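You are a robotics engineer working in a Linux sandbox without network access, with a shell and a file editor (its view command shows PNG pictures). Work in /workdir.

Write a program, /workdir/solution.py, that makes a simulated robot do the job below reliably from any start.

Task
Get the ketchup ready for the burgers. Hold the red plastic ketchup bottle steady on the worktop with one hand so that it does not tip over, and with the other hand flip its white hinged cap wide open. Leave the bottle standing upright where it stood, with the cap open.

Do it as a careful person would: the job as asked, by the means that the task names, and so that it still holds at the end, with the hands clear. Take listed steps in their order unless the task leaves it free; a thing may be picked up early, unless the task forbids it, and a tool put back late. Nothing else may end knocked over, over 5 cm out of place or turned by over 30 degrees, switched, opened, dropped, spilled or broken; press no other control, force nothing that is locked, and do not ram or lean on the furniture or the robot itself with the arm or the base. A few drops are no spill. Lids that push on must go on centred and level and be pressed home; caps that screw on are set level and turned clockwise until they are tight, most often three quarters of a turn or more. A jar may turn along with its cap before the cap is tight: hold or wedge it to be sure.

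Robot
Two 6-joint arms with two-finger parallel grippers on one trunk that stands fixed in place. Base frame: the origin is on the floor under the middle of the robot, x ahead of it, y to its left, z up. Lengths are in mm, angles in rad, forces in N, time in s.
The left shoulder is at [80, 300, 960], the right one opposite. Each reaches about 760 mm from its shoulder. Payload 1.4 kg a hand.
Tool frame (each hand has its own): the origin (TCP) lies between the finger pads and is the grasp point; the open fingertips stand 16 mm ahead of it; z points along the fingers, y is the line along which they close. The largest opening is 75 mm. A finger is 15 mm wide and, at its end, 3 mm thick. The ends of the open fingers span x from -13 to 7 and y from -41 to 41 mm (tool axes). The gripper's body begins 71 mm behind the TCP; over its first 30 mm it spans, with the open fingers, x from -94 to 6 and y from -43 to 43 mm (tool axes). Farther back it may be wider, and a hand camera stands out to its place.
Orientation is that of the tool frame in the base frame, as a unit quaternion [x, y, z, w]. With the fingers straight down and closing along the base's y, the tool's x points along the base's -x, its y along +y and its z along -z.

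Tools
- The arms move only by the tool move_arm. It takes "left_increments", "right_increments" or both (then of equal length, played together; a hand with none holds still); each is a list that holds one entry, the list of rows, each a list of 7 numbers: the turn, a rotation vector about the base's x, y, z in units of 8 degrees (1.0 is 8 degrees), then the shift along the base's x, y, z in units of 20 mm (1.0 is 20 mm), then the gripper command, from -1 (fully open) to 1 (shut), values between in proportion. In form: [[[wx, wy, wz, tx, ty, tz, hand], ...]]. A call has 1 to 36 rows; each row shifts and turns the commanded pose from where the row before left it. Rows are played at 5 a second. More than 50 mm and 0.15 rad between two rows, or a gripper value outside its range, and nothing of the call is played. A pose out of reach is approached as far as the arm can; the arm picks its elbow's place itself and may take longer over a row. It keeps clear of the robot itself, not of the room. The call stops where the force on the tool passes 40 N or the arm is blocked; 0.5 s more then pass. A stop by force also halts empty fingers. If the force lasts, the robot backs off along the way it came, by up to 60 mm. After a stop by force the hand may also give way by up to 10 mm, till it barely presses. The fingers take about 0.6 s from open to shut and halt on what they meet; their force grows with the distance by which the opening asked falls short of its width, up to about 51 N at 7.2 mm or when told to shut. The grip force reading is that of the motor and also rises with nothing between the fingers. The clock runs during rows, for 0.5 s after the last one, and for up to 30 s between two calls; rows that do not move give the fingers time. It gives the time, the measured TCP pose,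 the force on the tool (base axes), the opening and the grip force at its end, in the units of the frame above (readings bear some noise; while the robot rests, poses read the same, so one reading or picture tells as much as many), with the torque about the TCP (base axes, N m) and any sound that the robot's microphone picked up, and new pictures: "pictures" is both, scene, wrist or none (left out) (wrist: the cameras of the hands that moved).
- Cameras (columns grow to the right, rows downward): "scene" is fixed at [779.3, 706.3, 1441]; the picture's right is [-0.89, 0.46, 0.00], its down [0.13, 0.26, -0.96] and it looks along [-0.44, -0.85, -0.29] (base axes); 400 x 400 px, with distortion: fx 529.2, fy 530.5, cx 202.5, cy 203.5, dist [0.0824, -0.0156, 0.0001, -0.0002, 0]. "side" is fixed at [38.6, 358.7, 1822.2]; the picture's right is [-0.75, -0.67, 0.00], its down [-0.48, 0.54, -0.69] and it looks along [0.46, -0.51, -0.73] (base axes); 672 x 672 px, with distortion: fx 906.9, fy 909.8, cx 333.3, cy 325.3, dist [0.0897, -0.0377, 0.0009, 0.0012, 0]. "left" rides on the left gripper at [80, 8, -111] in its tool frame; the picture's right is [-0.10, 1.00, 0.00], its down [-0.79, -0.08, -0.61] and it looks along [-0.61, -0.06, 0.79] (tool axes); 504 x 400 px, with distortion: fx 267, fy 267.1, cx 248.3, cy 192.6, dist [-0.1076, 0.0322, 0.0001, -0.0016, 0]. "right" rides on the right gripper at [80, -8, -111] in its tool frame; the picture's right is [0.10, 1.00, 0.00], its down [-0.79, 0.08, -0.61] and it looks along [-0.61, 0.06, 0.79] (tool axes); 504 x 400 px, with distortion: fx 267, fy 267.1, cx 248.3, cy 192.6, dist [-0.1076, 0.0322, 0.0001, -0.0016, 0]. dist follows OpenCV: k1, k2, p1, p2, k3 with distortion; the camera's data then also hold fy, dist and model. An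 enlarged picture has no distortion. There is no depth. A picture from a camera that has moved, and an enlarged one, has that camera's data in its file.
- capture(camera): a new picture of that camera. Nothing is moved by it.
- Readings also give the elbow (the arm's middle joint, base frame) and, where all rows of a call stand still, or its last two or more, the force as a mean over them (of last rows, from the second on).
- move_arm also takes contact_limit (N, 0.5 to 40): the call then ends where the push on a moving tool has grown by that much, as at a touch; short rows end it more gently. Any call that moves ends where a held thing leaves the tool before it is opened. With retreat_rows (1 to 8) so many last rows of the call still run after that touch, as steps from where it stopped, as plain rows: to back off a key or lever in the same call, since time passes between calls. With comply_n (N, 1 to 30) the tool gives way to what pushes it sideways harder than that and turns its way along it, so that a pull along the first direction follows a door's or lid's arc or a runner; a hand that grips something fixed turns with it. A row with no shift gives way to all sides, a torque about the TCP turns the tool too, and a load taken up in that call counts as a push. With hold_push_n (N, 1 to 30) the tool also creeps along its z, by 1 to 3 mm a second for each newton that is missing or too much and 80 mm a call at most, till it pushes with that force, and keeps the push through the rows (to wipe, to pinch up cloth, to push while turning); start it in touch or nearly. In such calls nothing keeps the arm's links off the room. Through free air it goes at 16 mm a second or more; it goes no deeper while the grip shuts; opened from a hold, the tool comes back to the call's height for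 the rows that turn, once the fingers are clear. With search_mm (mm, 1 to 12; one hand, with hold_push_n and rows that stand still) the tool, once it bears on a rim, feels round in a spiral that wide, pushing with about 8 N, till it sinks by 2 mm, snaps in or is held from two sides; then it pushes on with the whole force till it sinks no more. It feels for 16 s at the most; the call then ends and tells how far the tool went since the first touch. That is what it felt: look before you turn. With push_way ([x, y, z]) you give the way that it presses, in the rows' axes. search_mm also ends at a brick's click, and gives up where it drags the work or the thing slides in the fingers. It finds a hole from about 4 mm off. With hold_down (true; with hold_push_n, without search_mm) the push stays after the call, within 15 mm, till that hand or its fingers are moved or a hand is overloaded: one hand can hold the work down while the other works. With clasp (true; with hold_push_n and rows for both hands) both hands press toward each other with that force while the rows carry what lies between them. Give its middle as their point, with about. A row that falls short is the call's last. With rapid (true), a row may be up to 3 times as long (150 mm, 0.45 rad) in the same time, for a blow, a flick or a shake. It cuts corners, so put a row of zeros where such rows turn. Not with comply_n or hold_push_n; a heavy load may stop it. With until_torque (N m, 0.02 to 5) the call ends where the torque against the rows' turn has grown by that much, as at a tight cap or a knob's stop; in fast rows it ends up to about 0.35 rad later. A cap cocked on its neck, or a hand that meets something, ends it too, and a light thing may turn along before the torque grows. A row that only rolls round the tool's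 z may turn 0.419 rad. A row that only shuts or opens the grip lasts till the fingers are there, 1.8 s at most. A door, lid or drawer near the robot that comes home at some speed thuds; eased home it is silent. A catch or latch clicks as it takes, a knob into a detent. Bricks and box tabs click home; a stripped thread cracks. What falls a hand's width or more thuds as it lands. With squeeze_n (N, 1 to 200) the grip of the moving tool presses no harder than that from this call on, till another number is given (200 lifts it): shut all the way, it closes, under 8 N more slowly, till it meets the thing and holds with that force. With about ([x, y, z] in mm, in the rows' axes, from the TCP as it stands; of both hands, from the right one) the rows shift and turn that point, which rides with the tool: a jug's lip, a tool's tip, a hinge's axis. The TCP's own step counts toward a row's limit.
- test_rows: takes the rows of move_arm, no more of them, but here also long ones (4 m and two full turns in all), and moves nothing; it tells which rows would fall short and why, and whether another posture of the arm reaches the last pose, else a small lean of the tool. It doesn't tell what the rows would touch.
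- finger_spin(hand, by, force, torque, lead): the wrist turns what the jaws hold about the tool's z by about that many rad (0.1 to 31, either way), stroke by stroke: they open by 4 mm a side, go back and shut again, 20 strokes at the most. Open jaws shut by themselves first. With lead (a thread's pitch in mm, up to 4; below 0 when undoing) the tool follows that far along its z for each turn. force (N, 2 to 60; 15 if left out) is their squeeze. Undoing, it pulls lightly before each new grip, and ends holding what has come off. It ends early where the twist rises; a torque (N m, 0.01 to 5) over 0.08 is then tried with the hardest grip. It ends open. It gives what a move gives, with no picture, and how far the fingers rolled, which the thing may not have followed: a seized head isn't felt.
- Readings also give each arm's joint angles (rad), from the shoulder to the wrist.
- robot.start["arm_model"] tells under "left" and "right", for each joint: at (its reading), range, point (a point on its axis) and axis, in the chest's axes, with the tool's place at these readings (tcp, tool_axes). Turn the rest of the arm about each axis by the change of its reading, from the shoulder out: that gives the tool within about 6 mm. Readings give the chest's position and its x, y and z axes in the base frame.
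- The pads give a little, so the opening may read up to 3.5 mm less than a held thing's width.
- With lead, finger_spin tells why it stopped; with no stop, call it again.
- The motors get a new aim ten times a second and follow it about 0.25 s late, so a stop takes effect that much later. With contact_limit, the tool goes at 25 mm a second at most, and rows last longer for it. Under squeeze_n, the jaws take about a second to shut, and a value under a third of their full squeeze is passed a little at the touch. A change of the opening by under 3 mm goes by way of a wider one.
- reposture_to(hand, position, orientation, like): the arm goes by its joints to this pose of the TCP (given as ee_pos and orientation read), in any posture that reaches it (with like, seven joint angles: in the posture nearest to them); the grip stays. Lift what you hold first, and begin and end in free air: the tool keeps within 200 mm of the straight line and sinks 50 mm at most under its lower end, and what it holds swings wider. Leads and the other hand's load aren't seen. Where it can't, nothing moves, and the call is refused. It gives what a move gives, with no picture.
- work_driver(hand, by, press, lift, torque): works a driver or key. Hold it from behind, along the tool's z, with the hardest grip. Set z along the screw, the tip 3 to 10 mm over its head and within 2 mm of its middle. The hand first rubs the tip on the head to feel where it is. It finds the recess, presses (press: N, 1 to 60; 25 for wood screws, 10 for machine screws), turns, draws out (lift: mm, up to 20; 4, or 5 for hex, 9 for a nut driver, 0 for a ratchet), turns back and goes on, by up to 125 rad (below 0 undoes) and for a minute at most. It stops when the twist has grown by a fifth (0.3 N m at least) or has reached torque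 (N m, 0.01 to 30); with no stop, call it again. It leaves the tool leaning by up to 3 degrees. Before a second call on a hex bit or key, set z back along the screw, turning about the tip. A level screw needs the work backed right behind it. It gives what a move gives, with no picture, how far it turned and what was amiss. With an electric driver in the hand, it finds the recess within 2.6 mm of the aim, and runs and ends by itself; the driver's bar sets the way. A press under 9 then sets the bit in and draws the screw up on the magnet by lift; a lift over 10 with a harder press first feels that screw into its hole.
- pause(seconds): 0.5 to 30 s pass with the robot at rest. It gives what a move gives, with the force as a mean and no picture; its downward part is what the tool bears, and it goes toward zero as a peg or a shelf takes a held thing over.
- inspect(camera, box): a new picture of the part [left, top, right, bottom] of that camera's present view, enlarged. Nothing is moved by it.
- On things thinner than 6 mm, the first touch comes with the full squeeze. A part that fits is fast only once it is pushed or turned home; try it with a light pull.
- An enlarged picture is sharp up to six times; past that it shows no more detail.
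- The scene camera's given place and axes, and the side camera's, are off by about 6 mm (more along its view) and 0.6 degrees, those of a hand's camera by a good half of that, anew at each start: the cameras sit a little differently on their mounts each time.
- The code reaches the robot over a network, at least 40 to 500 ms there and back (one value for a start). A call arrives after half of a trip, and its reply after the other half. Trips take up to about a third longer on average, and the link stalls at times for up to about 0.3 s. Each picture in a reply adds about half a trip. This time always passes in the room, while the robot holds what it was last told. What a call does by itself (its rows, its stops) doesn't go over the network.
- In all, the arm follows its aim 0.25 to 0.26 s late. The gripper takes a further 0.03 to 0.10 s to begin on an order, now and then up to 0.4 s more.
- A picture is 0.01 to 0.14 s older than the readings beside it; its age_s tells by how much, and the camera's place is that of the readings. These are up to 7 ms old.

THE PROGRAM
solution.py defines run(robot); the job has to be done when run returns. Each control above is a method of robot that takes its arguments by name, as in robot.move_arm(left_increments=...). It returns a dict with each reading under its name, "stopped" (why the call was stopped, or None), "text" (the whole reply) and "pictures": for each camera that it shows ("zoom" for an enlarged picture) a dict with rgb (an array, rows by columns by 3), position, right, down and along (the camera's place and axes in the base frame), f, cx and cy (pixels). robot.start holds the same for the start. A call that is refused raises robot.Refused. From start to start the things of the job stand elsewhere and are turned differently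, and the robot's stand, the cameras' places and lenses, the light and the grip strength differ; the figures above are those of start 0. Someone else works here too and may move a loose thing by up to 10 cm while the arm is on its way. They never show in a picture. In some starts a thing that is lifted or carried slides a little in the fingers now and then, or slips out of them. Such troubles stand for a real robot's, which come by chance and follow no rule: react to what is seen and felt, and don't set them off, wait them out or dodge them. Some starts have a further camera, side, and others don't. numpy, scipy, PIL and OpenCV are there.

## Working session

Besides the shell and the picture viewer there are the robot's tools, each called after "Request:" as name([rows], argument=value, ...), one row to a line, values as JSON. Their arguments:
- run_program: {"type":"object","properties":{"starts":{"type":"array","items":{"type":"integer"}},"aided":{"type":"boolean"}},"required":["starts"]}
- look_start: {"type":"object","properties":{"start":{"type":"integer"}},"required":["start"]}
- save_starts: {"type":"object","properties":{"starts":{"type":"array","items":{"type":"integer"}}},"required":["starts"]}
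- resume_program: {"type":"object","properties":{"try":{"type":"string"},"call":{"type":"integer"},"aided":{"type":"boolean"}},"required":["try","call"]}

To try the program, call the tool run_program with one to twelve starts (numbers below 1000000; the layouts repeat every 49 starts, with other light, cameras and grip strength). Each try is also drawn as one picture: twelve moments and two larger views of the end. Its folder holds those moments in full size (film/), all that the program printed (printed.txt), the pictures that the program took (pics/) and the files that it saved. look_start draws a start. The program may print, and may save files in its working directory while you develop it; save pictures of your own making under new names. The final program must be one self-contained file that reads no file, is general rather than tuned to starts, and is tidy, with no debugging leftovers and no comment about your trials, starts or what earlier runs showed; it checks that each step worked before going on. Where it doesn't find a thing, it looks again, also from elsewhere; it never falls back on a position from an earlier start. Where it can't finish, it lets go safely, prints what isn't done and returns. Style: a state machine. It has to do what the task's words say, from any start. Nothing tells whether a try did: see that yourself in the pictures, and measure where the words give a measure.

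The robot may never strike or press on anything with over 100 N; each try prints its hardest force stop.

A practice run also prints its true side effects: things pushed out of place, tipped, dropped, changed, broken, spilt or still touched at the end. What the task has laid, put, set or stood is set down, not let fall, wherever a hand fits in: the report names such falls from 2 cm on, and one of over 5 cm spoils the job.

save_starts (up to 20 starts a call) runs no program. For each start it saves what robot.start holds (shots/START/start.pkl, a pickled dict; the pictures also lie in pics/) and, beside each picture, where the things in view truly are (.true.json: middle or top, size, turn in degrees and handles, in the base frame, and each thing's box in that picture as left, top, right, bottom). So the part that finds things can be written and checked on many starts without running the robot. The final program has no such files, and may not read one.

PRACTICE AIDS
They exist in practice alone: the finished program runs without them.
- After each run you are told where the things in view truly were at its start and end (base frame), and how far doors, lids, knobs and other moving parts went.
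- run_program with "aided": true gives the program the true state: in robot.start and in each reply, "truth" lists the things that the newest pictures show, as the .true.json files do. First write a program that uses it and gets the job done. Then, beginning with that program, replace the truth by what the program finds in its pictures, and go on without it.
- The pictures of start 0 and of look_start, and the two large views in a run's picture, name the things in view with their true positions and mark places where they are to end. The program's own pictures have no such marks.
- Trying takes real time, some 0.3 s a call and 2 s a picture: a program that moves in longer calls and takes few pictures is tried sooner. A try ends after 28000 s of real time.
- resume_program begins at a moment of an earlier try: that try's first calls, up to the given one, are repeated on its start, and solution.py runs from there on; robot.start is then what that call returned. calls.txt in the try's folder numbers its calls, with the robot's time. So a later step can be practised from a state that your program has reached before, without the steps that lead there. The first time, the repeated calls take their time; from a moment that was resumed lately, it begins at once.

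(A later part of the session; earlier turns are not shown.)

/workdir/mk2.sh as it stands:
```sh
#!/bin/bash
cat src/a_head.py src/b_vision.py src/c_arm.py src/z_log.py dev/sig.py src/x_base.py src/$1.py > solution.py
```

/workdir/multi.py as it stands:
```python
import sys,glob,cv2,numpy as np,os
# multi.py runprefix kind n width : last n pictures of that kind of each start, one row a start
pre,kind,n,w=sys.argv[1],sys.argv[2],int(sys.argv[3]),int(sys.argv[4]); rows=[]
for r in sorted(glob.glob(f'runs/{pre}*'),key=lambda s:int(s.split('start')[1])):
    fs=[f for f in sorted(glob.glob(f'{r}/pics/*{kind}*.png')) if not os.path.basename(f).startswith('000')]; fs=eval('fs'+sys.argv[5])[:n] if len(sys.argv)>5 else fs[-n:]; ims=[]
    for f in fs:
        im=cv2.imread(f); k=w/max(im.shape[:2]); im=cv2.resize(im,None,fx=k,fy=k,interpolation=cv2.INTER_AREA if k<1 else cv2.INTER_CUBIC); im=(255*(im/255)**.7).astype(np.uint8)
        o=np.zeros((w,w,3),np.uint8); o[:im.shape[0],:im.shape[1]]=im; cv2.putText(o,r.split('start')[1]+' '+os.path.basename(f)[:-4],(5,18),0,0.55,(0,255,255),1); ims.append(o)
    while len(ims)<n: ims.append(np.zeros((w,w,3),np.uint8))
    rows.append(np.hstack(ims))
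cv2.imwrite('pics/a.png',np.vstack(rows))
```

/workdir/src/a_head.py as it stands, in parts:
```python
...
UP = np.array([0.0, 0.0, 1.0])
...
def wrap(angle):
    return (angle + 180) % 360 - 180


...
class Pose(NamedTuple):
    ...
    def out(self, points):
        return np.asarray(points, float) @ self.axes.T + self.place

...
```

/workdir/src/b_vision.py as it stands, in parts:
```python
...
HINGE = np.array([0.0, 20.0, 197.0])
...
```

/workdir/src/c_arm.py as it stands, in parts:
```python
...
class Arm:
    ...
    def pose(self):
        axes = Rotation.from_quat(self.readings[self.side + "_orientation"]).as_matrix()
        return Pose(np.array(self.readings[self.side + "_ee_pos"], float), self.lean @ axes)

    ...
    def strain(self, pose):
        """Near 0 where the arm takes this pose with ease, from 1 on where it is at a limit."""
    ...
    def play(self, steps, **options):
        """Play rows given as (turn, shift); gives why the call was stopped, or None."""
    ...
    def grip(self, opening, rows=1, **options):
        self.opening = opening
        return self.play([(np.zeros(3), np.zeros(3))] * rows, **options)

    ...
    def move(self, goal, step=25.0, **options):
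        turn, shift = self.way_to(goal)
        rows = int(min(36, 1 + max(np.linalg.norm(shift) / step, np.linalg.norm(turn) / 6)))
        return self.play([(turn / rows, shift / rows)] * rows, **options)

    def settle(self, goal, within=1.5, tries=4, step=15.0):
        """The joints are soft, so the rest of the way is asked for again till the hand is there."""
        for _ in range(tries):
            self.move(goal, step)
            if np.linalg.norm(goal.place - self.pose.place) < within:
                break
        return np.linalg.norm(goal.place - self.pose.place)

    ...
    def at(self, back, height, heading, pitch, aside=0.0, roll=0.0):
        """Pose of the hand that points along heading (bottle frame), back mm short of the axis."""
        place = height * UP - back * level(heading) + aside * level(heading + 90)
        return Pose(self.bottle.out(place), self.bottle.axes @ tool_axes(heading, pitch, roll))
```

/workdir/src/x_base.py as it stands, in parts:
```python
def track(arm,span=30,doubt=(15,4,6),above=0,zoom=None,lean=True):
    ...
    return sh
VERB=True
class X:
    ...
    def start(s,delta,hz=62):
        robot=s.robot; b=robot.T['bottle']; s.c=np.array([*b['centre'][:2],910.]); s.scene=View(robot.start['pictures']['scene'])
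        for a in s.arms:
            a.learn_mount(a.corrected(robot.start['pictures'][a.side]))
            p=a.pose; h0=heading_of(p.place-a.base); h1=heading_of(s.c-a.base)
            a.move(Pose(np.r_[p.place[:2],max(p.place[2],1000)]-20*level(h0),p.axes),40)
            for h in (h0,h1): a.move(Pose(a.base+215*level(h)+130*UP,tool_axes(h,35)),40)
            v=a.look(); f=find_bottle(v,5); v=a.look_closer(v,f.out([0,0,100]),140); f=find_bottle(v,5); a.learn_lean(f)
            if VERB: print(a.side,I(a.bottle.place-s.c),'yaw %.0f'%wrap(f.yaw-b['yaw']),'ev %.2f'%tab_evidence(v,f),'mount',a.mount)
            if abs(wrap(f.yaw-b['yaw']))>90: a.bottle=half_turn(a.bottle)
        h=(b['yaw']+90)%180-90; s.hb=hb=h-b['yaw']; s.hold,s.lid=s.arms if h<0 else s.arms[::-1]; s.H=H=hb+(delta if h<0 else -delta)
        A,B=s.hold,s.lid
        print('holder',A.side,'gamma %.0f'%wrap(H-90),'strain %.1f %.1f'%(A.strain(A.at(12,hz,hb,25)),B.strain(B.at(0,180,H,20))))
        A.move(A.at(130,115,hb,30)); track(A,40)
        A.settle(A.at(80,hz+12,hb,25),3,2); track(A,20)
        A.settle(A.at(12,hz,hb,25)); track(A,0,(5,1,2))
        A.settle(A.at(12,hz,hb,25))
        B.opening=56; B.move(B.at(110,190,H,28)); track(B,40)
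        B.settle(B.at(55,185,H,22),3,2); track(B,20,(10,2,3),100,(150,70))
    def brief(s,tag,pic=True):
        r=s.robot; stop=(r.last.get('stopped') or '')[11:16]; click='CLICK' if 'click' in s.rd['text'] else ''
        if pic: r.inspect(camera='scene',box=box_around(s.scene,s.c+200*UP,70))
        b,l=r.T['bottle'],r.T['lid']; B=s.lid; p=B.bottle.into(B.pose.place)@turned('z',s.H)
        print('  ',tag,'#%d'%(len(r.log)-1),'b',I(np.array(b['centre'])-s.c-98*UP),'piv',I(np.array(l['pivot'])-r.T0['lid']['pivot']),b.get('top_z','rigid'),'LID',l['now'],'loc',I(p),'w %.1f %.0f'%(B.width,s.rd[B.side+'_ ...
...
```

Request:
run_program(starts=[26,75,33,34,0,19,11,30], aided=true)

```text
start 26: the program ran to its end; ended at 48 s after 52 calls; force stops 0; side effects: ketchup lid is still touched; ketchup is still touched; picture: runs/032_start26/film.png
truly, at the start (base frame, mm): tomato ketchup bottle middle [561.0, 55.0, 1008.0], turned -53.0 degrees; tomato ketchup bottle flip lid middle [561.0, 55.0, 1110.0], turned to -0.0 degrees (shut 0.0, open 150.0); kitchen roll middle [478.0, -417.0, 1025.0], turned -60.0 degrees; dish brush middle [450.0, -625.0, 930.0], turned -78.0 degrees; bun top middle [731.0, 282.0, 931.0]; serving platter middle [732.0, 225.0, 920.0], turned -90.0 degrees; tongs middle [668.0, 566.0, 925.0], turned 92.0 degrees; bun top middle [731.0, 169.0, 931.0]
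truly, at the end (base frame, mm): tomato ketchup bottle middle [553.0, 49.0, 1008.0]; tomato ketchup bottle flip lid middle [569.0, 59.0, 1124.0], turned to 67.6 degrees (shut 0.0, open 150.0); bun top middle [731.0, 169.0, 931.0]; serving platter middle [732.0, 225.0, 920.0], turned -90.0 degrees; bun top middle [731.0, 282.0, 931.0]; mayonnaise tub middle [878.0, -197.0, 946.0], turned -90.0 degrees
truly, parts that move: tomato ketchup bottle flip lid turns from 0 (shut) to 150 (open) degrees: -0 at the start, -0 to 68 on the way, 67.6 at the end
left [2,-4,18] yaw 0 ev 0.24 mount [ 1.6 -1.  -1.8]
right [2,3,-3] yaw 0 ev 0.81 mount [0.9 1.9 6.6]
holder left gamma 0 strain 0.0 0.0
  see l [-126,-1,118] d [5.2 2.  4.5] yaw -53.0 lean [ 1.4  3.7 -0.1] 0.85
  see l [-82,5,68] d [-1.8  5.1 -2.4] yaw -52.7 lean [ 2.   3.6 -0. ] 0.76
  see l [-11,1,59] d [ 1.   0.  -2.3] yaw -52.8 lean [ 2.   3.6 -0. ] 0.45
  see r [-8,-111,187] d [-7.   1.2 -0.2] yaw -52.7 lean [-2.  -2.7  0. ] 0.75
  see r [-5,-58,185] d [-0.3  3.5  0.9] yaw -53.0 lean [-1.3 -2.7  0. ] 0.56
z 180 back 0
  see r [2,2,188] d [ 2.1  0.1 -1.6] yaw -53.0 lean [-1.3 -2.7  0. ] 0.70
   rigid #35 b [1,1,1] piv [3,1,-1] 1109.0 LID 67.9 loc [2,-2,188] w 55.8 0 wh 75.1 
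  see r [2,-1,189] d [ 1.4 -1.1  3.3] yaw -53.0 lean [-1.3 -2.7  0. ] 0.74
   pinch #48 b [0,1,-1] piv [1,0,-3] 1105.0 LID 68.0 loc [3,-1,176] w 17.2 53 wh 40.3 
   pull #50 b [-7,-9,6] piv [-5,-8,3] 1114.0 LID 68.0 loc [-6,-3,187] w 17.1 53 wh 40.1 
   let go #52 b [-8,-6,0] piv [-5,-6,-3] 1107.0 LID 67.7 loc [-5,4,216] w 55.7 1 wh 39.7

start 75: the program ran to its end; ended at 72 s after 66 calls; force stops 1, the hardest at 40 N; side effects: ketchup is still touched; picture: runs/032_start75/film.png
truly, at the start (base frame, mm): tomato ketchup bottle middle [561.0, 55.0, 1008.0], turned -53.0 degrees; tomato ketchup bottle flip lid middle [561.0, 55.0, 1110.0], turned to -0.0 degrees (shut 0.0, open 150.0); kitchen roll middle [478.0, -417.0, 1025.0], turned -60.0 degrees; dish brush middle [450.0, -625.0, 930.0], turned -78.0 degrees; bun top middle [731.0, 282.0, 931.0]; serving platter middle [732.0, 225.0, 920.0], turned -90.0 degrees; tongs middle [668.0, 566.0, 925.0], turned 92.0 degrees; bun top middle [731.0, 169.0, 931.0]
truly, at the end (base frame, mm): tomato ketchup bottle middle [573.0, 53.0, 1010.0]; tomato ketchup bottle flip lid middle [572.0, 51.0, 1116.0], turned to 17.0 degrees (shut 0.0, open 150.0); bun top middle [731.0, 169.0, 931.0]; serving platter middle [732.0, 225.0, 920.0], turned -90.0 degrees; bun top middle [731.0, 282.0, 931.0]; mayonnaise tub middle [878.0, -197.0, 946.0], turned -90.0 degrees
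truly, parts that move: tomato ketchup bottle flip lid turns from 0 (shut) to 150 (open) degrees: -0 at the start, -0 to 17 on the way, 17 at the end
left [0,-3,14] yaw 0 ev 0.23 mount [ 4.1  4.6 -7.6]
right [1,1,-7] yaw -0 ev 0.81 mount [-2.7  1.7  0.5]
holder left gamma 0 strain 0.0 0.0
  see l [-126,-4,111] d [4.4 0.9 0.6] yaw -52.2 lean [ 1.7  4.2 -0. ] 0.94
  see l [-81,5,72] d [-1.8  4.7 -3. ] yaw -52.4 lean [ 1.8  3.9 -0. ] 0.78
  see l [-12,2,61] d [ 0.4  1.8 -1.9] yaw -52.6 lean [ 1.9  3.8 -0. ] 0.47
  see r [-9,-109,184] d [-5.5  1.2 -5. ] yaw -52.9 lean [-2.2 -2.5  0. ] 0.78
  see r [-4,-57,185] d [-0.7  4.1  1. ] yaw -53.1 lean [-1.8 -2.4  0. ] 0.56
z 174 back 0
  see r [-12,4,180] d [0. 0. 0.] yaw -53.1 lean [-1.8 -2.4  0. ] 0.00
   rigid #33 b [29,26,1] piv [27,10,-1] 1118.0 LID -0.0 loc [4,12,180] w 56.4 3 wh 73.6 
  see r [7,-3,172] d [ 0.2 -1.1  3.6] yaw -53.1 lean [-1.8 -2.4  0. ] 0.39
   pinch #46 b [18,10,1] piv [19,-6,0] 1119.0 LID 0.2 loc [1,5,175] w 16.7 59 wh 46.2 CLICK
   pull #48 b [12,-2,1] piv [12,-20,-1] 1121.0 LID 0.3 loc [0,29,283] w 0.3 35 wh 43.6 
   let go #50 b [12,-2,1] piv [11,-19,-1] 1122.0 LID 0.3 loc [1,30,280] w 56.2 0 wh 43.6 
  see r [1,5,184] d [ 0.5  0.2 -0.8] yaw -53.1 lean [-1.8 -2.4  0. ] 0.38
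   STOP call 59 stopped in row 1 (right hand): the arm was blocked (hand on the other arm); the commanded pose is now the meas
   STOP call 61 stopped in row 1 (right hand): the force on the tool passed its limit at 40 N (the readings are from after the
   pinch #62 b [11,-2,1] piv [10,-19,0] 1109.0 LID 7.7 loc [13,-3,222] w 29.6 0 wh 38.4 CLICK
   pull #64 b [12,-2,2] piv [13,-20,0] 1111.0 LID 17.0 loc [4,1,279] w 0.0 46 wh 37.6 
   let go #66 b [12,-2,2] piv [13,-20,0] 1111.0 LID 17.0 loc [4,0,279] w 56.2 0 wh 37.6

start 33: the program ran to its end; ended at 58 s after 51 calls; force stops 0; side effects: ketchup is still touched; picture: runs/032_start33/film.png
truly, at the start (base frame, mm): tomato ketchup bottle middle [561.0, 7.0, 1008.0], turned -129.0 degrees; tomato ketchup bottle flip lid middle [561.0, 7.0, 1110.0], turned to -0.0 degrees (shut 0.0, open 150.0); kitchen roll middle [478.0, -417.0, 1025.0], turned -60.0 degrees; dish brush middle [450.0, -625.0, 930.0], turned -78.0 degrees; bun top middle [731.0, 282.0, 931.0]; serving platter middle [732.0, 225.0, 920.0], turned -90.0 degrees; bun top middle [731.0, 169.0, 931.0]
truly, at the end (base frame, mm): tomato ketchup bottle middle [554.0, 9.0, 1008.0]; tomato ketchup bottle flip lid middle [586.0, -14.0, 1112.0], turned to 148.8 degrees (shut 0.0, open 150.0); bun top middle [731.0, 169.0, 931.0]; serving platter middle [732.0, 225.0, 920.0], turned -90.0 degrees; bun top middle [731.0, 282.0, 931.0]; mayonnaise tub middle [878.0, -197.0, 946.0], turned -90.0 degrees; kitchen roll middle [478.0, -417.0, 1025.0], turned -60.0 degrees; pale chopping board middle [891.0, -268.0, 911.0], turned -89.0 degrees; chopping board middle [895.0, -271.0, 920.0], turned -88.0 degrees
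truly, parts that move: tomato ketchup bottle flip lid turns from 0 (shut) to 150 (open) degrees: -0 at the start, -0 to 148.9 on the way, 148.8 at the end
left [4,-5,6] yaw -0 ev 0.80 mount [-3.2 -1.7 -1.3]
right [13,-5,-11] yaw -2 ev 0.15 mount [1.2 3.3 0.5]
holder right gamma 0 strain 0.0 0.0
  see r [128,3,112] d [-2.8  5.3 -0.7] yaw -130.3 lean [-0.  -3.1  0. ] 0.85
  see r [81,3,73] d [ 2.9  3.2 -0.5] yaw -130.2 lean [ 0.9 -3.9  0. ] 0.78
  see r [10,0,63] d [-1.5  0.2  0.1] yaw -130.4 lean [ 1.  -3.7  0. ] 0.44
  see l [2,-111,189] d [1.5 2.2 0.4] yaw -128.8 lean [-1.  -0.1  0. ] 0.74
  see l [-2,-53,185] d [-1.6  2.3  0. ] yaw -129.1 lean [-0.7 -0.5  0. ] 0.80
z 180 back 8
  see l [0,-9,184] d [ 0.8 -1.3  0.2] yaw -129.1 lean [-0.7 -0.5  0. ] 0.92
   rigid #34 b [0,0,0] piv [0,0,0] rigid LID -0.0 loc [-9,0,184] w 56.1 0 wh 74.9 
  see l [0,-7,182] d [-0.1  0.3 -2. ] yaw -129.1 lean [-0.7 -0.5  0. ] 0.63
   pinch #47 b [-5,4,-1] piv [-7,7,-2] 1105.0 LID 148.9 loc [-10,0,179] w 14.8 46 wh 40.4 
   pull #49 b [-11,17,21] piv [-15,16,19] 1129.0 LID 148.8 loc [-18,2,203] w 13.5 52 wh 40.6 
   let go #51 b [-7,2,0] piv [-6,4,-2] 1107.0 LID 148.8 loc [-16,1,227] w 55.9 0 wh 40.5

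start 34: the program ran to its end; ended at 48 s after 52 calls; force stops 2, the hardest at 40 N; side effects: ketchup is still touched; picture: runs/032_start34/film.png
truly, at the start (base frame, mm): tomato ketchup bottle middle [504.0, -17.0, 1008.0], turned -127.0 degrees; tomato ketchup bottle flip lid middle [504.0, -17.0, 1110.0], turned to -0.0 degrees (shut 0.0, open 150.0); kitchen roll middle [428.0, -417.0, 1025.0], turned -60.0 degrees; dish brush middle [400.0, -625.0, 930.0], turned -78.0 degrees; washing-up liquid middle [410.0, -800.0, 979.0], turned -90.0 degrees; bun top middle [681.0, 282.0, 931.0]; sponge middle [550.0, -680.0, 926.0]; serving platter middle [682.0, 225.0, 920.0], turned -90.0 degrees; bun top middle [681.0, 169.0, 931.0]; tongs middle [618.0, 566.0, 925.0], turned 92.0 degrees; tap lever middle [654.0, -595.0, 965.0], turned to -0.0 degrees (shut 0.0, open 50.0)
truly, at the end (base frame, mm): tomato ketchup bottle middle [504.0, -17.0, 1009.0]; tomato ketchup bottle flip lid middle [506.0, -19.0, 1118.0], turned to 24.6 degrees (shut 0.0, open 150.0); bun top middle [681.0, 169.0, 931.0]; serving platter middle [682.0, 225.0, 920.0], turned -90.0 degrees; bun top middle [681.0, 282.0, 931.0]; mayonnaise tub middle [828.0, -197.0, 946.0], turned -90.0 degrees; kitchen roll middle [428.0, -417.0, 1025.0], turned -60.0 degrees; pale chopping board middle [841.0, -268.0, 911.0], turned -89.0 degrees; chopping board middle [845.0, -271.0, 920.0], turned -88.0 degrees
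truly, parts that move: tomato ketchup bottle flip lid turns from 0 (shut) to 150 (open) degrees: -0 at the start, -0 to 24.6 on the way, 24.6 at the end; tap lever turns from 0 (shut) to 50 (open) degrees: -0 at the start, -0 to -0 on the way, -0 at the end; washing-up liquid pump slides from 0 (shut) to 13 (open) mm: -0 at the start, -0 to -0 on the way, -0 at the end
left [6,-4,-9] yaw -1 ev 0.81 mount [-4.9  2.8  7.3]
right [4,2,-1] yaw -0 ev 0.16 mount [ 5.5  3.7 -7.8]
holder right gamma 0 strain 0.0 0.0
  see r [128,-4,109] d [-4.7  0.  -1. ] yaw -127.1 lean [-2.6 -2.5  0. ] 0.80
  see r [82,1,73] d [2.8 2.5 1.1] yaw -127.1 lean [-2.9 -2.4  0. ] 0.72
  see r [9,-1,61] d [-1.8 -1.4 -2.1] yaw -127.1 lean [-2.9 -2.4  0. ] 0.42
  see l [5,-110,187] d [6.2 1.8 1.1] yaw -128.3 lean [-2.  -3.6 -0. ] 0.81
  see l [1,-51,189] d [1.8 1.  1.4] yaw -128.6 lean [-1.8 -3.7 -0. ] 0.82
z 174 back 8
  see l [-2,-9,179] d [-1.8 -1.1 -0.5] yaw -128.6 lean [-1.8 -3.7 -0. ] 1.00
   rigid #35 b [0,0,0] piv [0,0,0] rigid LID -0.0 loc [-9,2,179] w 55.9 0 wh 74.9 
  see l [-1,-6,177] d [-0.2 -0.7  0.8] yaw -128.6 lean [-1.8 -3.7 -0. ] 0.92
   STOP call 47 stopped in row 1 (left hand): the force on the tool passed its limit at 40 N (the readings are from after the 
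   pinch #48 b [0,0,1] piv [0,0,-1] 1109.0 LID 9.1 loc [-11,1,186] w 36.6 49 wh 43.6 
   STOP call 49 stopped in row 1 (left hand): the force on the tool passed its limit at 40 N (the readings are from after the 
   pull #50 b [0,0,1] piv [0,0,-1] 1110.0 LID 16.9 loc [-2,0,219] w 8.6 0 wh 43.3 CLICK
   let go #52 b [0,0,1] piv [0,-1,-1] 1110.0 LID 24.6 loc [-2,-1,219] w 55.6 0 wh 43.3

start 0: the program ran to its end; ended at 84 s after 65 calls; force stops 0; side effects: ketchup is still touched; picture: runs/032_start0/film.png
truly, at the start (base frame, mm): tomato ketchup bottle middle [514.0, 23.0, 1008.0], turned 153.0 degrees; tomato ketchup bottle flip lid middle [514.0, 23.0, 1110.0], turned to -0.0 degrees (shut 0.0, open 150.0); kitchen roll middle [478.0, -517.0, 1025.0], turned -60.0 degrees; bun top middle [731.0, 182.0, 931.0]
truly, at the end (base frame, mm): tomato ketchup bottle middle [536.0, 41.0, 1010.0]; tomato ketchup bottle flip lid middle [553.0, 54.0, 1108.0], turned to -0.0 degrees (shut 0.0, open 150.0); bun top middle [731.0, 69.0, 931.0]; serving platter middle [732.0, 125.0, 920.0], turned -90.0 degrees; bun top middle [731.0, 182.0, 931.0]; tongs middle [668.0, 466.0, 925.0], turned 92.0 degrees
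truly, parts that move: tomato ketchup bottle flip lid turns from 0 (shut) to 150 (open) degrees: -0 at the start, -0 to 0.5 on the way, -0 at the end
left [-4,-12,14] yaw -2 ev 0.03 mount [0.9 3.5 0.1]
right [1,6,-15] yaw 1 ev 0.69 mount [ 1.   0.2 -1.1]
holder left gamma -180 strain 0.0 0.0
  see l [130,1,113] d [-1.7  0.8  0.7] yaw 152.5 lean [ 2.3  2.2 -0. ] 0.83
  see l [79,3,72] d [-0.9  2.8 -2.1] yaw 152.4 lean [ 1.5  1.4 -0. ] 0.74
  see l [11,0,63] d [-0.3  1.3  0.9] yaw 152.1 lean [ 1.4  1.6 -0. ] 0.51
  see r [6,106,183] d [ 5.5 -2.8 -7.8] yaw 153.6 lean [ 1.8 -1.  -0. ] 0.44
  see r [-6,71,185] d [-2.6  9.5  2.7] yaw 153.6 lean [ 2.  -0.3 -0. ] 0.58
z 180 back 0
  see r [-15,0,193] d [0. 0. 0.] yaw 153.6 lean [ 2.  -0.3 -0. ] 0.00
   rigid #32 b [36,71,-14] piv [71,134,-29] 1080.0 LID 0.1 loc [0,-15,193] w 55.5 0 wh 74.8 
  see r [-12,-5,194] d [-0.2 -0.   0. ] yaw 153.6 lean [ 2.  -0.3 -0. ] 0.00
   pinch #45 b [36,58,-9] piv [69,106,-17] 1092.0 LID 0.5 loc [8,11,195] w 0.1 39 wh 48.9 
   pull #47 b [23,21,2] piv [45,37,1] 1109.0 LID -0.0 loc [47,41,261] w 0.1 40 wh 47.0 
   let go #49 b [23,20,2] piv [44,34,1] 1110.0 LID -0.0 loc [47,38,264] w 56.2 0 wh 46.4 
  see r [36,-48,263] d [0. 0. 0.] yaw 153.6 lean [ 2.  -0.3 -0. ] 0.00
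   pinch #61 b [22,18,2] piv [42,31,1] 1111.0 LID -0.0 loc [46,38,260] w 0.0 39 wh 45.6 
   pull #63 b [22,18,2] piv [41,31,1] 1111.0 LID -0.0 loc [44,39,289] w 0.0 39 wh 45.6 
   let go #65 b [22,18,2] piv [41,30,1] 1111.0 LID -0.0 loc [45,39,282] w 55.5 0 wh 45.5

start 19: the program ran to its end; ended at 66 s after 51 calls; force stops 1, the hardest at 40 N; side effects: ketchup is still touched; picture: runs/032_start19/film.png
truly, at the start (base frame, mm): tomato ketchup bottle middle [473.0, 43.0, 1008.0], turned 154.0 degrees; tomato ketchup bottle flip lid middle [473.0, 43.0, 1110.0], turned to -0.0 degrees (shut 0.0, open 150.0); kitchen roll middle [528.0, -417.0, 1025.0], turned -60.0 degrees
truly, at the end (base frame, mm): tomato ketchup bottle middle [473.0, 43.0, 1010.0]; tomato ketchup bottle flip lid middle [471.0, 41.0, 1116.0], turned to 16.6 degrees (shut 0.0, open 150.0); bun top middle [781.0, 169.0, 931.0]; serving platter middle [782.0, 225.0, 920.0], turned -90.0 degrees; bun top middle [781.0, 282.0, 931.0]
truly, parts that move: tomato ketchup bottle flip lid turns from 0 (shut) to 150 (open) degrees: -0 at the start, -0 to 32.4 on the way, 16.6 at the end
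left [9,5,-8] yaw 1 ev 0.03 mount [-3.6 -3.3  2.3]
right [9,-2,-2] yaw -1 ev 0.73 mount [-8.3 -4.   8. ]
holder left gamma -180 strain 0.0 0.0
  see l [127,-4,117] d [-3.4 -4.4 -1. ] yaw 156.1 lean [ 2.1 -2.6 -0. ] 0.79
  see l [80,3,75] d [ 1.4  0.7 -0.3] yaw 155.2 lean [ 2.  -2.8 -0. ] 0.76
  see l [10,0,62] d [-0.7 -1.6 -0.6] yaw 155.0 lean [ 2.1 -2.8 -0. ] 0.45
  see r [-3,108,190] d [-4.9 -0.9  0.4] yaw 152.3 lean [ 0.4 -1.9 -0. ] 0.55
  see r [-5,56,182] d [-3.7  1.1 -1.6] yaw 152.1 lean [ 1.  -2.2 -0. ] 0.80
z 174 back 0
  see r [-1,1,179] d [-0.6  1.  -0.2] yaw 152.1 lean [ 1.  -2.2 -0. ] 1.00
   rigid #34 b [0,0,0] piv [0,0,0] rigid LID -0.0 loc [-1,-1,179] w 56.2 0 wh 75.0 
  see r [-3,-3,180] d [-0.9 -0.2  3. ] yaw 152.1 lean [ 1.  -2.2 -0. ] 0.84
   STOP call 46 stopped in row 1 (right hand): the force on the tool passed its limit at 40 N (the readings are from after the
   pinch #47 b [0,0,2] piv [-1,-1,-1] 1111.0 LID 32.4 loc [14,-6,187] w 35.9 39 wh 42.8 
   pull #49 b [0,0,2] piv [-1,-1,-1] 1110.0 LID 16.5 loc [7,-1,277] w 0.0 39 wh 42.8 
   let go #51 b [0,0,2] piv [-1,0,-1] 1110.0 LID 16.6 loc [7,0,278] w 55.8 0 wh 42.8

start 11: the program ran to its end; ended at 50 s after 50 calls; force stops 2, the hardest at 40 N; side effects: ketchup is still touched; picture: runs/032_start11/film.png
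truly, at the start (base frame, mm): tomato ketchup bottle middle [489.0, 70.0, 1008.0], turned 47.0 degrees; tomato ketchup bottle flip lid middle [489.0, 70.0, 1110.0], turned to -0.0 degrees (shut 0.0, open 150.0); kitchen roll middle [528.0, -367.0, 1025.0], turned -60.0 degrees; dish brush middle [500.0, -575.0, 930.0], turned -78.0 degrees
truly, at the end (base frame, mm): tomato ketchup bottle middle [492.0, 66.0, 1009.0]; tomato ketchup bottle flip lid middle [477.0, 80.0, 1126.0], turned to 86.1 degrees (shut 0.0, open 150.0); bun top middle [781.0, 219.0, 931.0]; serving platter middle [782.0, 275.0, 920.0], turned -90.0 degrees; bun top middle [781.0, 332.0, 931.0]; kitchen roll middle [528.0, -367.0, 1025.0], turned -60.0 degrees
truly, parts that move: tomato ketchup bottle flip lid turns from 0 (shut) to 150 (open) degrees: -0 at the start, -0 to 86.3 on the way, 86.1 at the end
left [-1,-14,0] yaw -2 ev 0.77 mount [-1.3 -3.3  1.2]
right [16,-9,-15] yaw -2 ev 0.03 mount [ 0.8  0.5 -3.6]
holder right gamma -180 strain 0.0 0.0
  see r [-127,-2,110] d [ 5.4 -4.1 -1.8] yaw 45.5 lean [-1.6 -6.2  0.1] 0.89
  see r [-81,-2,75] d [-2.  -3.  -0.2] yaw 45.9 lean [-1.  -6.9  0. ] 0.79
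  see r [-11,0,62] d [ 0.9 -0.8 -0.7] yaw 46.0 lean [-0.9 -6.9  0. ] 0.47
  see l [-10,107,185] d [-8.7 -3.9 -1. ] yaw 45.2 lean [-1.9 -0.3  0. ] 0.43
  see l [2,67,188] d [0.9 8.2 2.5] yaw 45.1 lean [-2.7  0.4  0. ] 0.68
z 180 back 8
  see l [5,6,196] d [0. 0. 0.] yaw 45.1 lean [-2.7  0.4  0. ] 0.00
   rigid #33 b [49,-54,-12] piv [95,-101,-23] 1085.0 LID -0.0 loc [-6,5,196] w 56.0 0 wh 75.2 
  see l [5,6,186] d [-0.5  0.3  1.2] yaw 45.1 lean [-2.7  0.4  0. ] 0.33
   STOP call 45 stopped in row 1 (left hand): the force on the tool passed its limit at 40 N (the readings are from after the 
   pinch #46 b [3,-6,1] piv [4,-4,-1] 1108.0 LID 68.6 loc [-14,-8,208] w 34.4 26 wh 43.4 
   STOP call 47 stopped in row 3 (left hand): the force on the tool passed its limit at 40 N (the readings are from after the 
   pull #48 b [3,-4,1] piv [4,-6,-1] 1108.0 LID 86.2 loc [-12,4,197] w 36.0 59 wh 40.4 
   let go #50 b [3,-4,1] piv [4,-6,-1] 1107.0 LID 86.1 loc [-13,0,197] w 55.9 0 wh 40.4

start 30: the program ran to its end; ended at 60 s after 65 calls; force stops 0; side effects: ketchup is still touched; picture: runs/032_start30/film.png
truly, at the start (base frame, mm): tomato ketchup bottle middle [519.0, 96.0, 1008.0], turned 44.0 degrees; tomato ketchup bottle flip lid middle [519.0, 96.0, 1110.0], turned to -0.0 degrees (shut 0.0, open 150.0); kitchen roll middle [478.0, -417.0, 1025.0], turned -60.0 degrees; dish brush middle [450.0, -625.0, 930.0], turned -78.0 degrees; bun top middle [731.0, 282.0, 931.0]; serving platter middle [732.0, 225.0, 920.0], turned -90.0 degrees; tongs middle [668.0, 566.0, 925.0], turned 92.0 degrees; bun top middle [731.0, 169.0, 931.0]
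truly, at the end (base frame, mm): tomato ketchup bottle middle [527.0, 87.0, 1009.0]; tomato ketchup bottle flip lid middle [532.0, 81.0, 1110.0], turned to -0.0 degrees (shut 0.0, open 150.0); bun top middle [731.0, 169.0, 931.0]; serving platter middle [732.0, 225.0, 920.0], turned -90.0 degrees; bun top middle [731.0, 282.0, 931.0]
truly, parts that move: tomato ketchup bottle flip lid turns from 0 (shut) to 150 (open) degrees: -0 at the start, -0 to 0.1 on the way, -0 at the end
left [14,4,-21] yaw 1 ev 0.73 mount [-1.8 -0.2  1. ]
right [0,12,18] yaw 1 ev 0.03 mount [ 4.  -2.2  0.3]
holder right gamma -180 strain 0.0 0.0
  see r [-131,-4,111] d [ 4.  -2.2 -0.9] yaw 45.0 lean [-1.6  4.9 -0. ] 0.83
  see r [-76,0,75] d [ 1.6 -0.6 -0.9] yaw 44.4 lean [-2.2  5.1 -0.1] 0.73
  see r [-11,-3,61] d [ 1.  -2.4 -2.1] yaw 44.3 lean [-2.3  4.9 -0.1] 0.50
  see l [5,109,183] d [ 5.5 -1.6 -3.3] yaw 44.5 lean [-2.3 -6.4 -0.1] 0.46
  see l [-2,55,186] d [-1.4  2.   1.5] yaw 44.5 lean [-2.6 -6.5 -0.1] 0.77
z 174 back 8
  see l [-2,8,179] d [-2.2  1.2 -0. ] yaw 44.6 lean [-2.6 -6.5 -0.1] 0.93
   rigid #32 b [0,0,0] piv [0,0,0] rigid LID -0.0 loc [-8,-2,179] w 56.2 0 wh 75.0 
  see l [-1,7,184] d [-1.1  1.   4.8] yaw 44.6 lean [-2.6 -6.5 -0.1] 0.75
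   pinch #45 b [4,-5,1] piv [9,-10,0] 1108.0 LID 0.1 loc [-5,-2,183] w 36.5 59 wh 44.1 
   pull #47 b [6,-6,1] piv [12,-12,0] 1117.0 LID -0.0 loc [-5,0,219] w 0.0 46 wh 44.0 
   let go #49 b [7,-7,1] piv [13,-13,1] 1121.0 LID -0.0 loc [-7,1,218] w 56.1 0 wh 44.0 
  see l [3,6,180] d [1.6 0.8 1.9] yaw 44.6 lean [-2.6 -6.5 -0.1] 0.62
   pinch #61 b [13,-13,2] piv [22,-22,2] 1119.0 LID -0.0 loc [-1,-2,180] w 10.0 60 wh 45.4 
   pull #63 b [8,-9,1] piv [12,-14,1] 1120.0 LID -0.0 loc [-28,-6,201] w 2.0 10 wh 43.7 
   let go #65 b [8,-9,1] piv [13,-14,0] 1120.0 LID -0.0 loc [-21,-11,214] w 56.1 0 wh 43.7
```

```bash
cd /workdir && python3 multi.py 032 zoom 8 200 '[3:]'
```

```text
(no output)
```

View /workdir/pics/a.png

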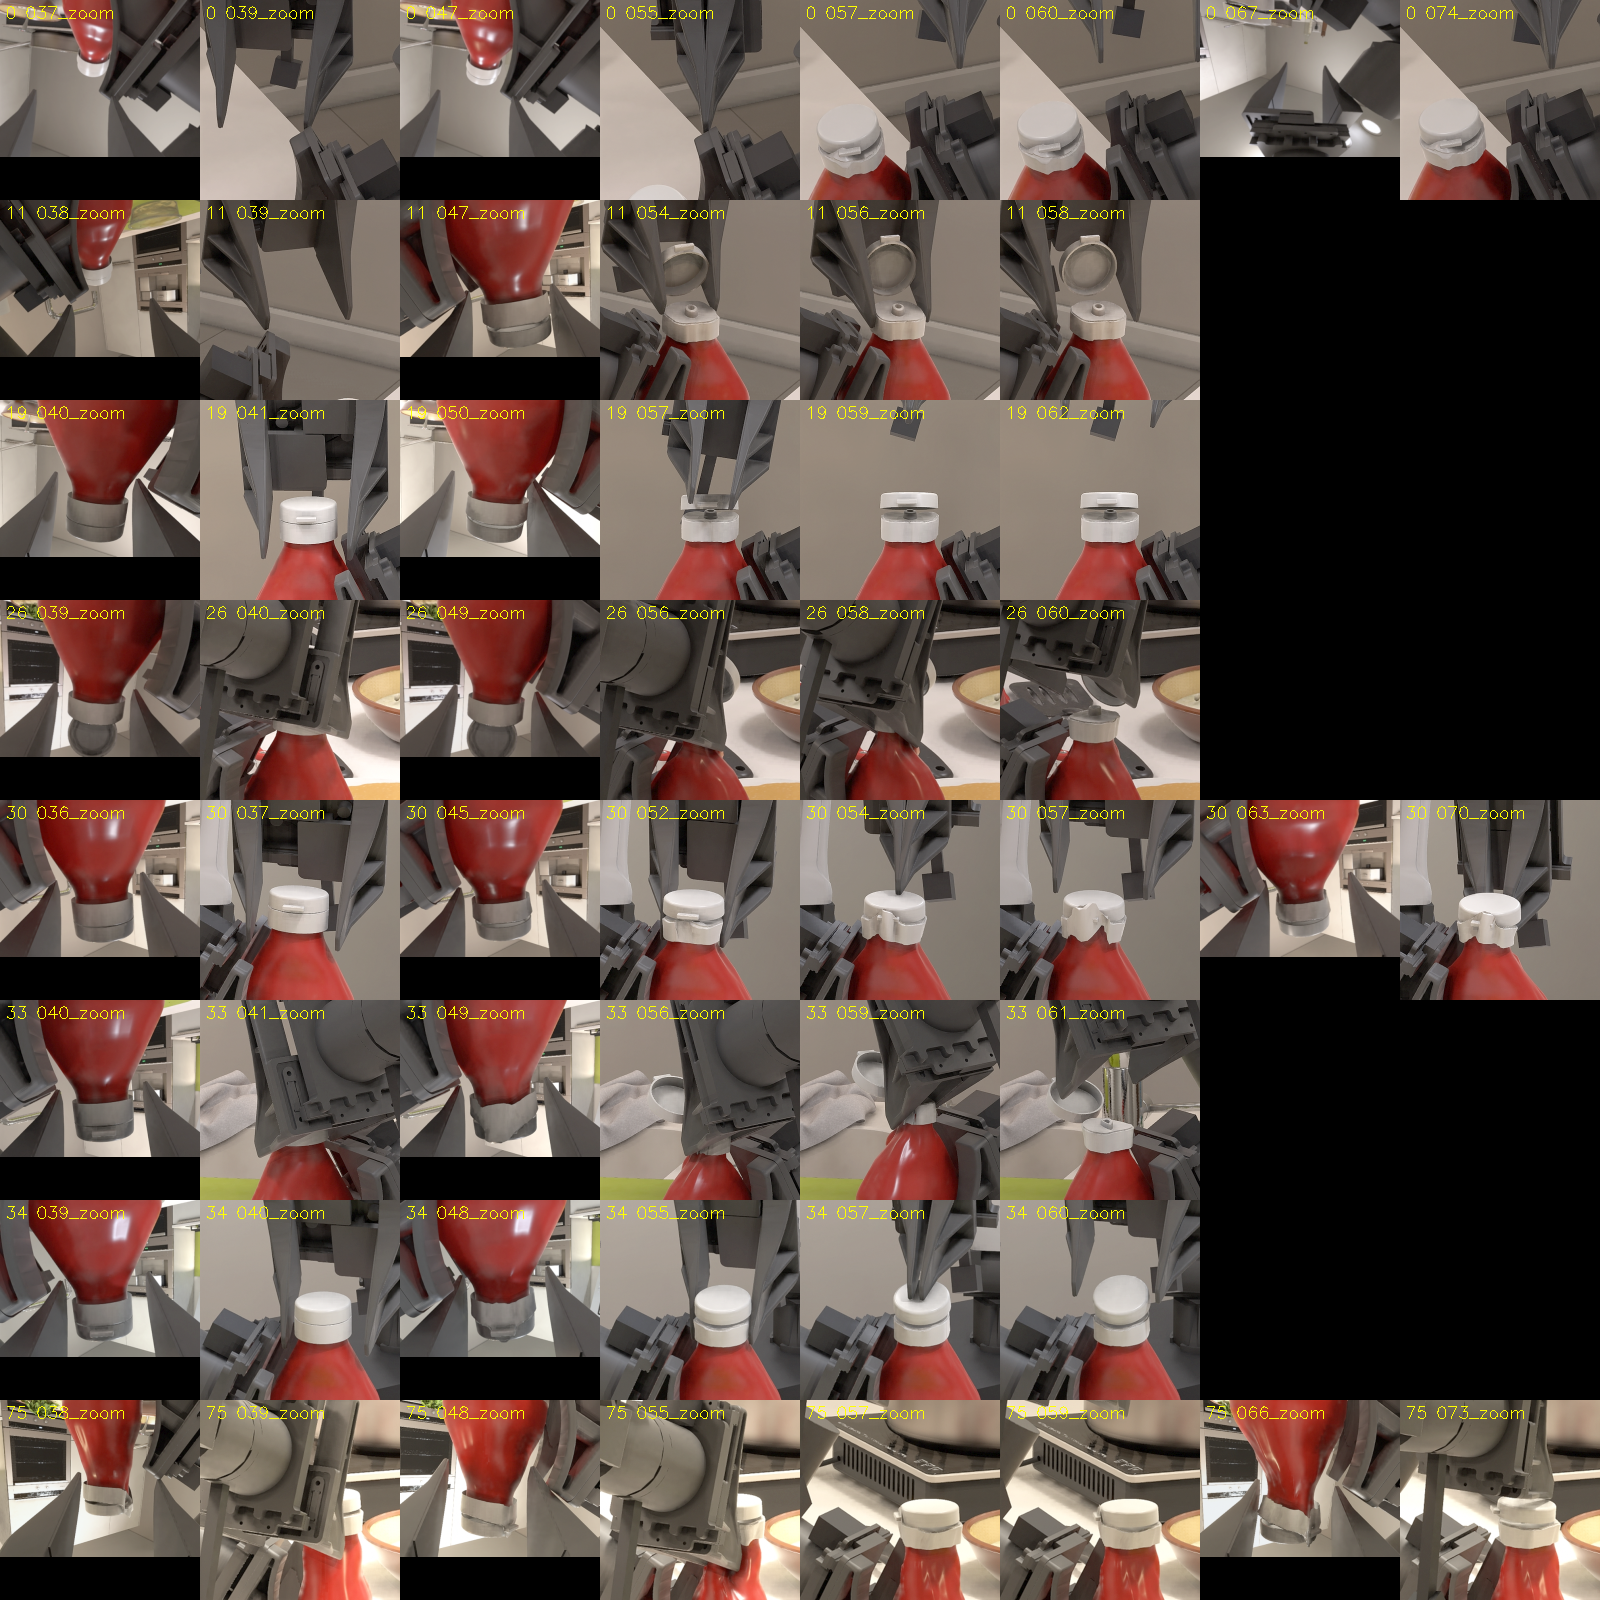

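```bash
cd /workdir && python3 - <<'EOF'
s=open('src/x_base.py').read()
i=s.index("        print('holder'"); j=s.index("    def brief")
s=s[:i]+'''        print('holder',A.side,'gamma %.0f'%wrap(H-90),'strain %.1f %.1f'%(A.strain(A.at(12,hz,hb,hp)),B.strain(B.at(0,186,H,20))))
        A.move(A.at(130,115,hb,hp)); track(A,40)
        B.opening=60; B.move(B.at(110,190,H,28)); track(B,40)
        B.settle(B.at(55,186,H,22),3,2); track(B,20,(10,2,3),60,(140,80))
        A.settle(A.at(80,hz+10,hb,hp),3,2); track(A,20)
        A.settle(A.at(12,hz,hb,hp)); track(A,0,(5,1,2))
        A.settle(A.at(12,hz,hb,hp))
    def near(s): return track(s.lid,12,(3,.5,1),135,(180,55),False)
    def swing(s,angle,n,lift=0,**kw):
        B=s.lid; p=B.pose.place; h=B.bottle.out(HINGE); ax=-B.bottle.axes[:,0]
        P=[h+Rotation.from_rotvec(ax*angle*i/n,degrees=True).apply(p-h) for i in range(n+1)]
        return B.play([(ax*angle/n,P[i+1]-P[i]+lift/n*UP) for i in range(n)],**kw)
'''+s[j:]
s=s.replace('hz=62','hz=52,hp=30').replace('VERB=True','VERB=False')
open('src/x_base.py','w').write(s)
EOF
cat > src/x_2.py <<'EOF'
def exp(x,no):
    delta,z,sq={26:(120,186,200),21:(120,186,30),33:(120,182,200),34:(120,190,30),17:(65,186,200),36:(135,186,40),0:(120,186,200),19:(120,186,30),11:(120,182,200),30:(120,190,30),25:(65,186,200),38:(135,186,40)}[no]
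    x.start(delta); A,B,H=x.hold,x.lid,x.H; print('z',z,'sq',sq)
    A.grip(0,squeeze_n=25)
    for k in range(3):
        B.opening=60
        if k: B.settle(B.at(55,205,H,22),3,2)
        x.near(); B.settle(B.at(0,z,H,22)); x.near(); B.settle(B.at(0,z,H,22)); x.brief('pre')
        B.grip(28,3,squeeze_n=sq); x.brief('pinch')
        x.swing(24,4); x.brief('swing')
        B.grip(60); a=x.brief('let go')
        if a>8: break
EOF
./mk2.sh x_2
```

```text
(no output)
```

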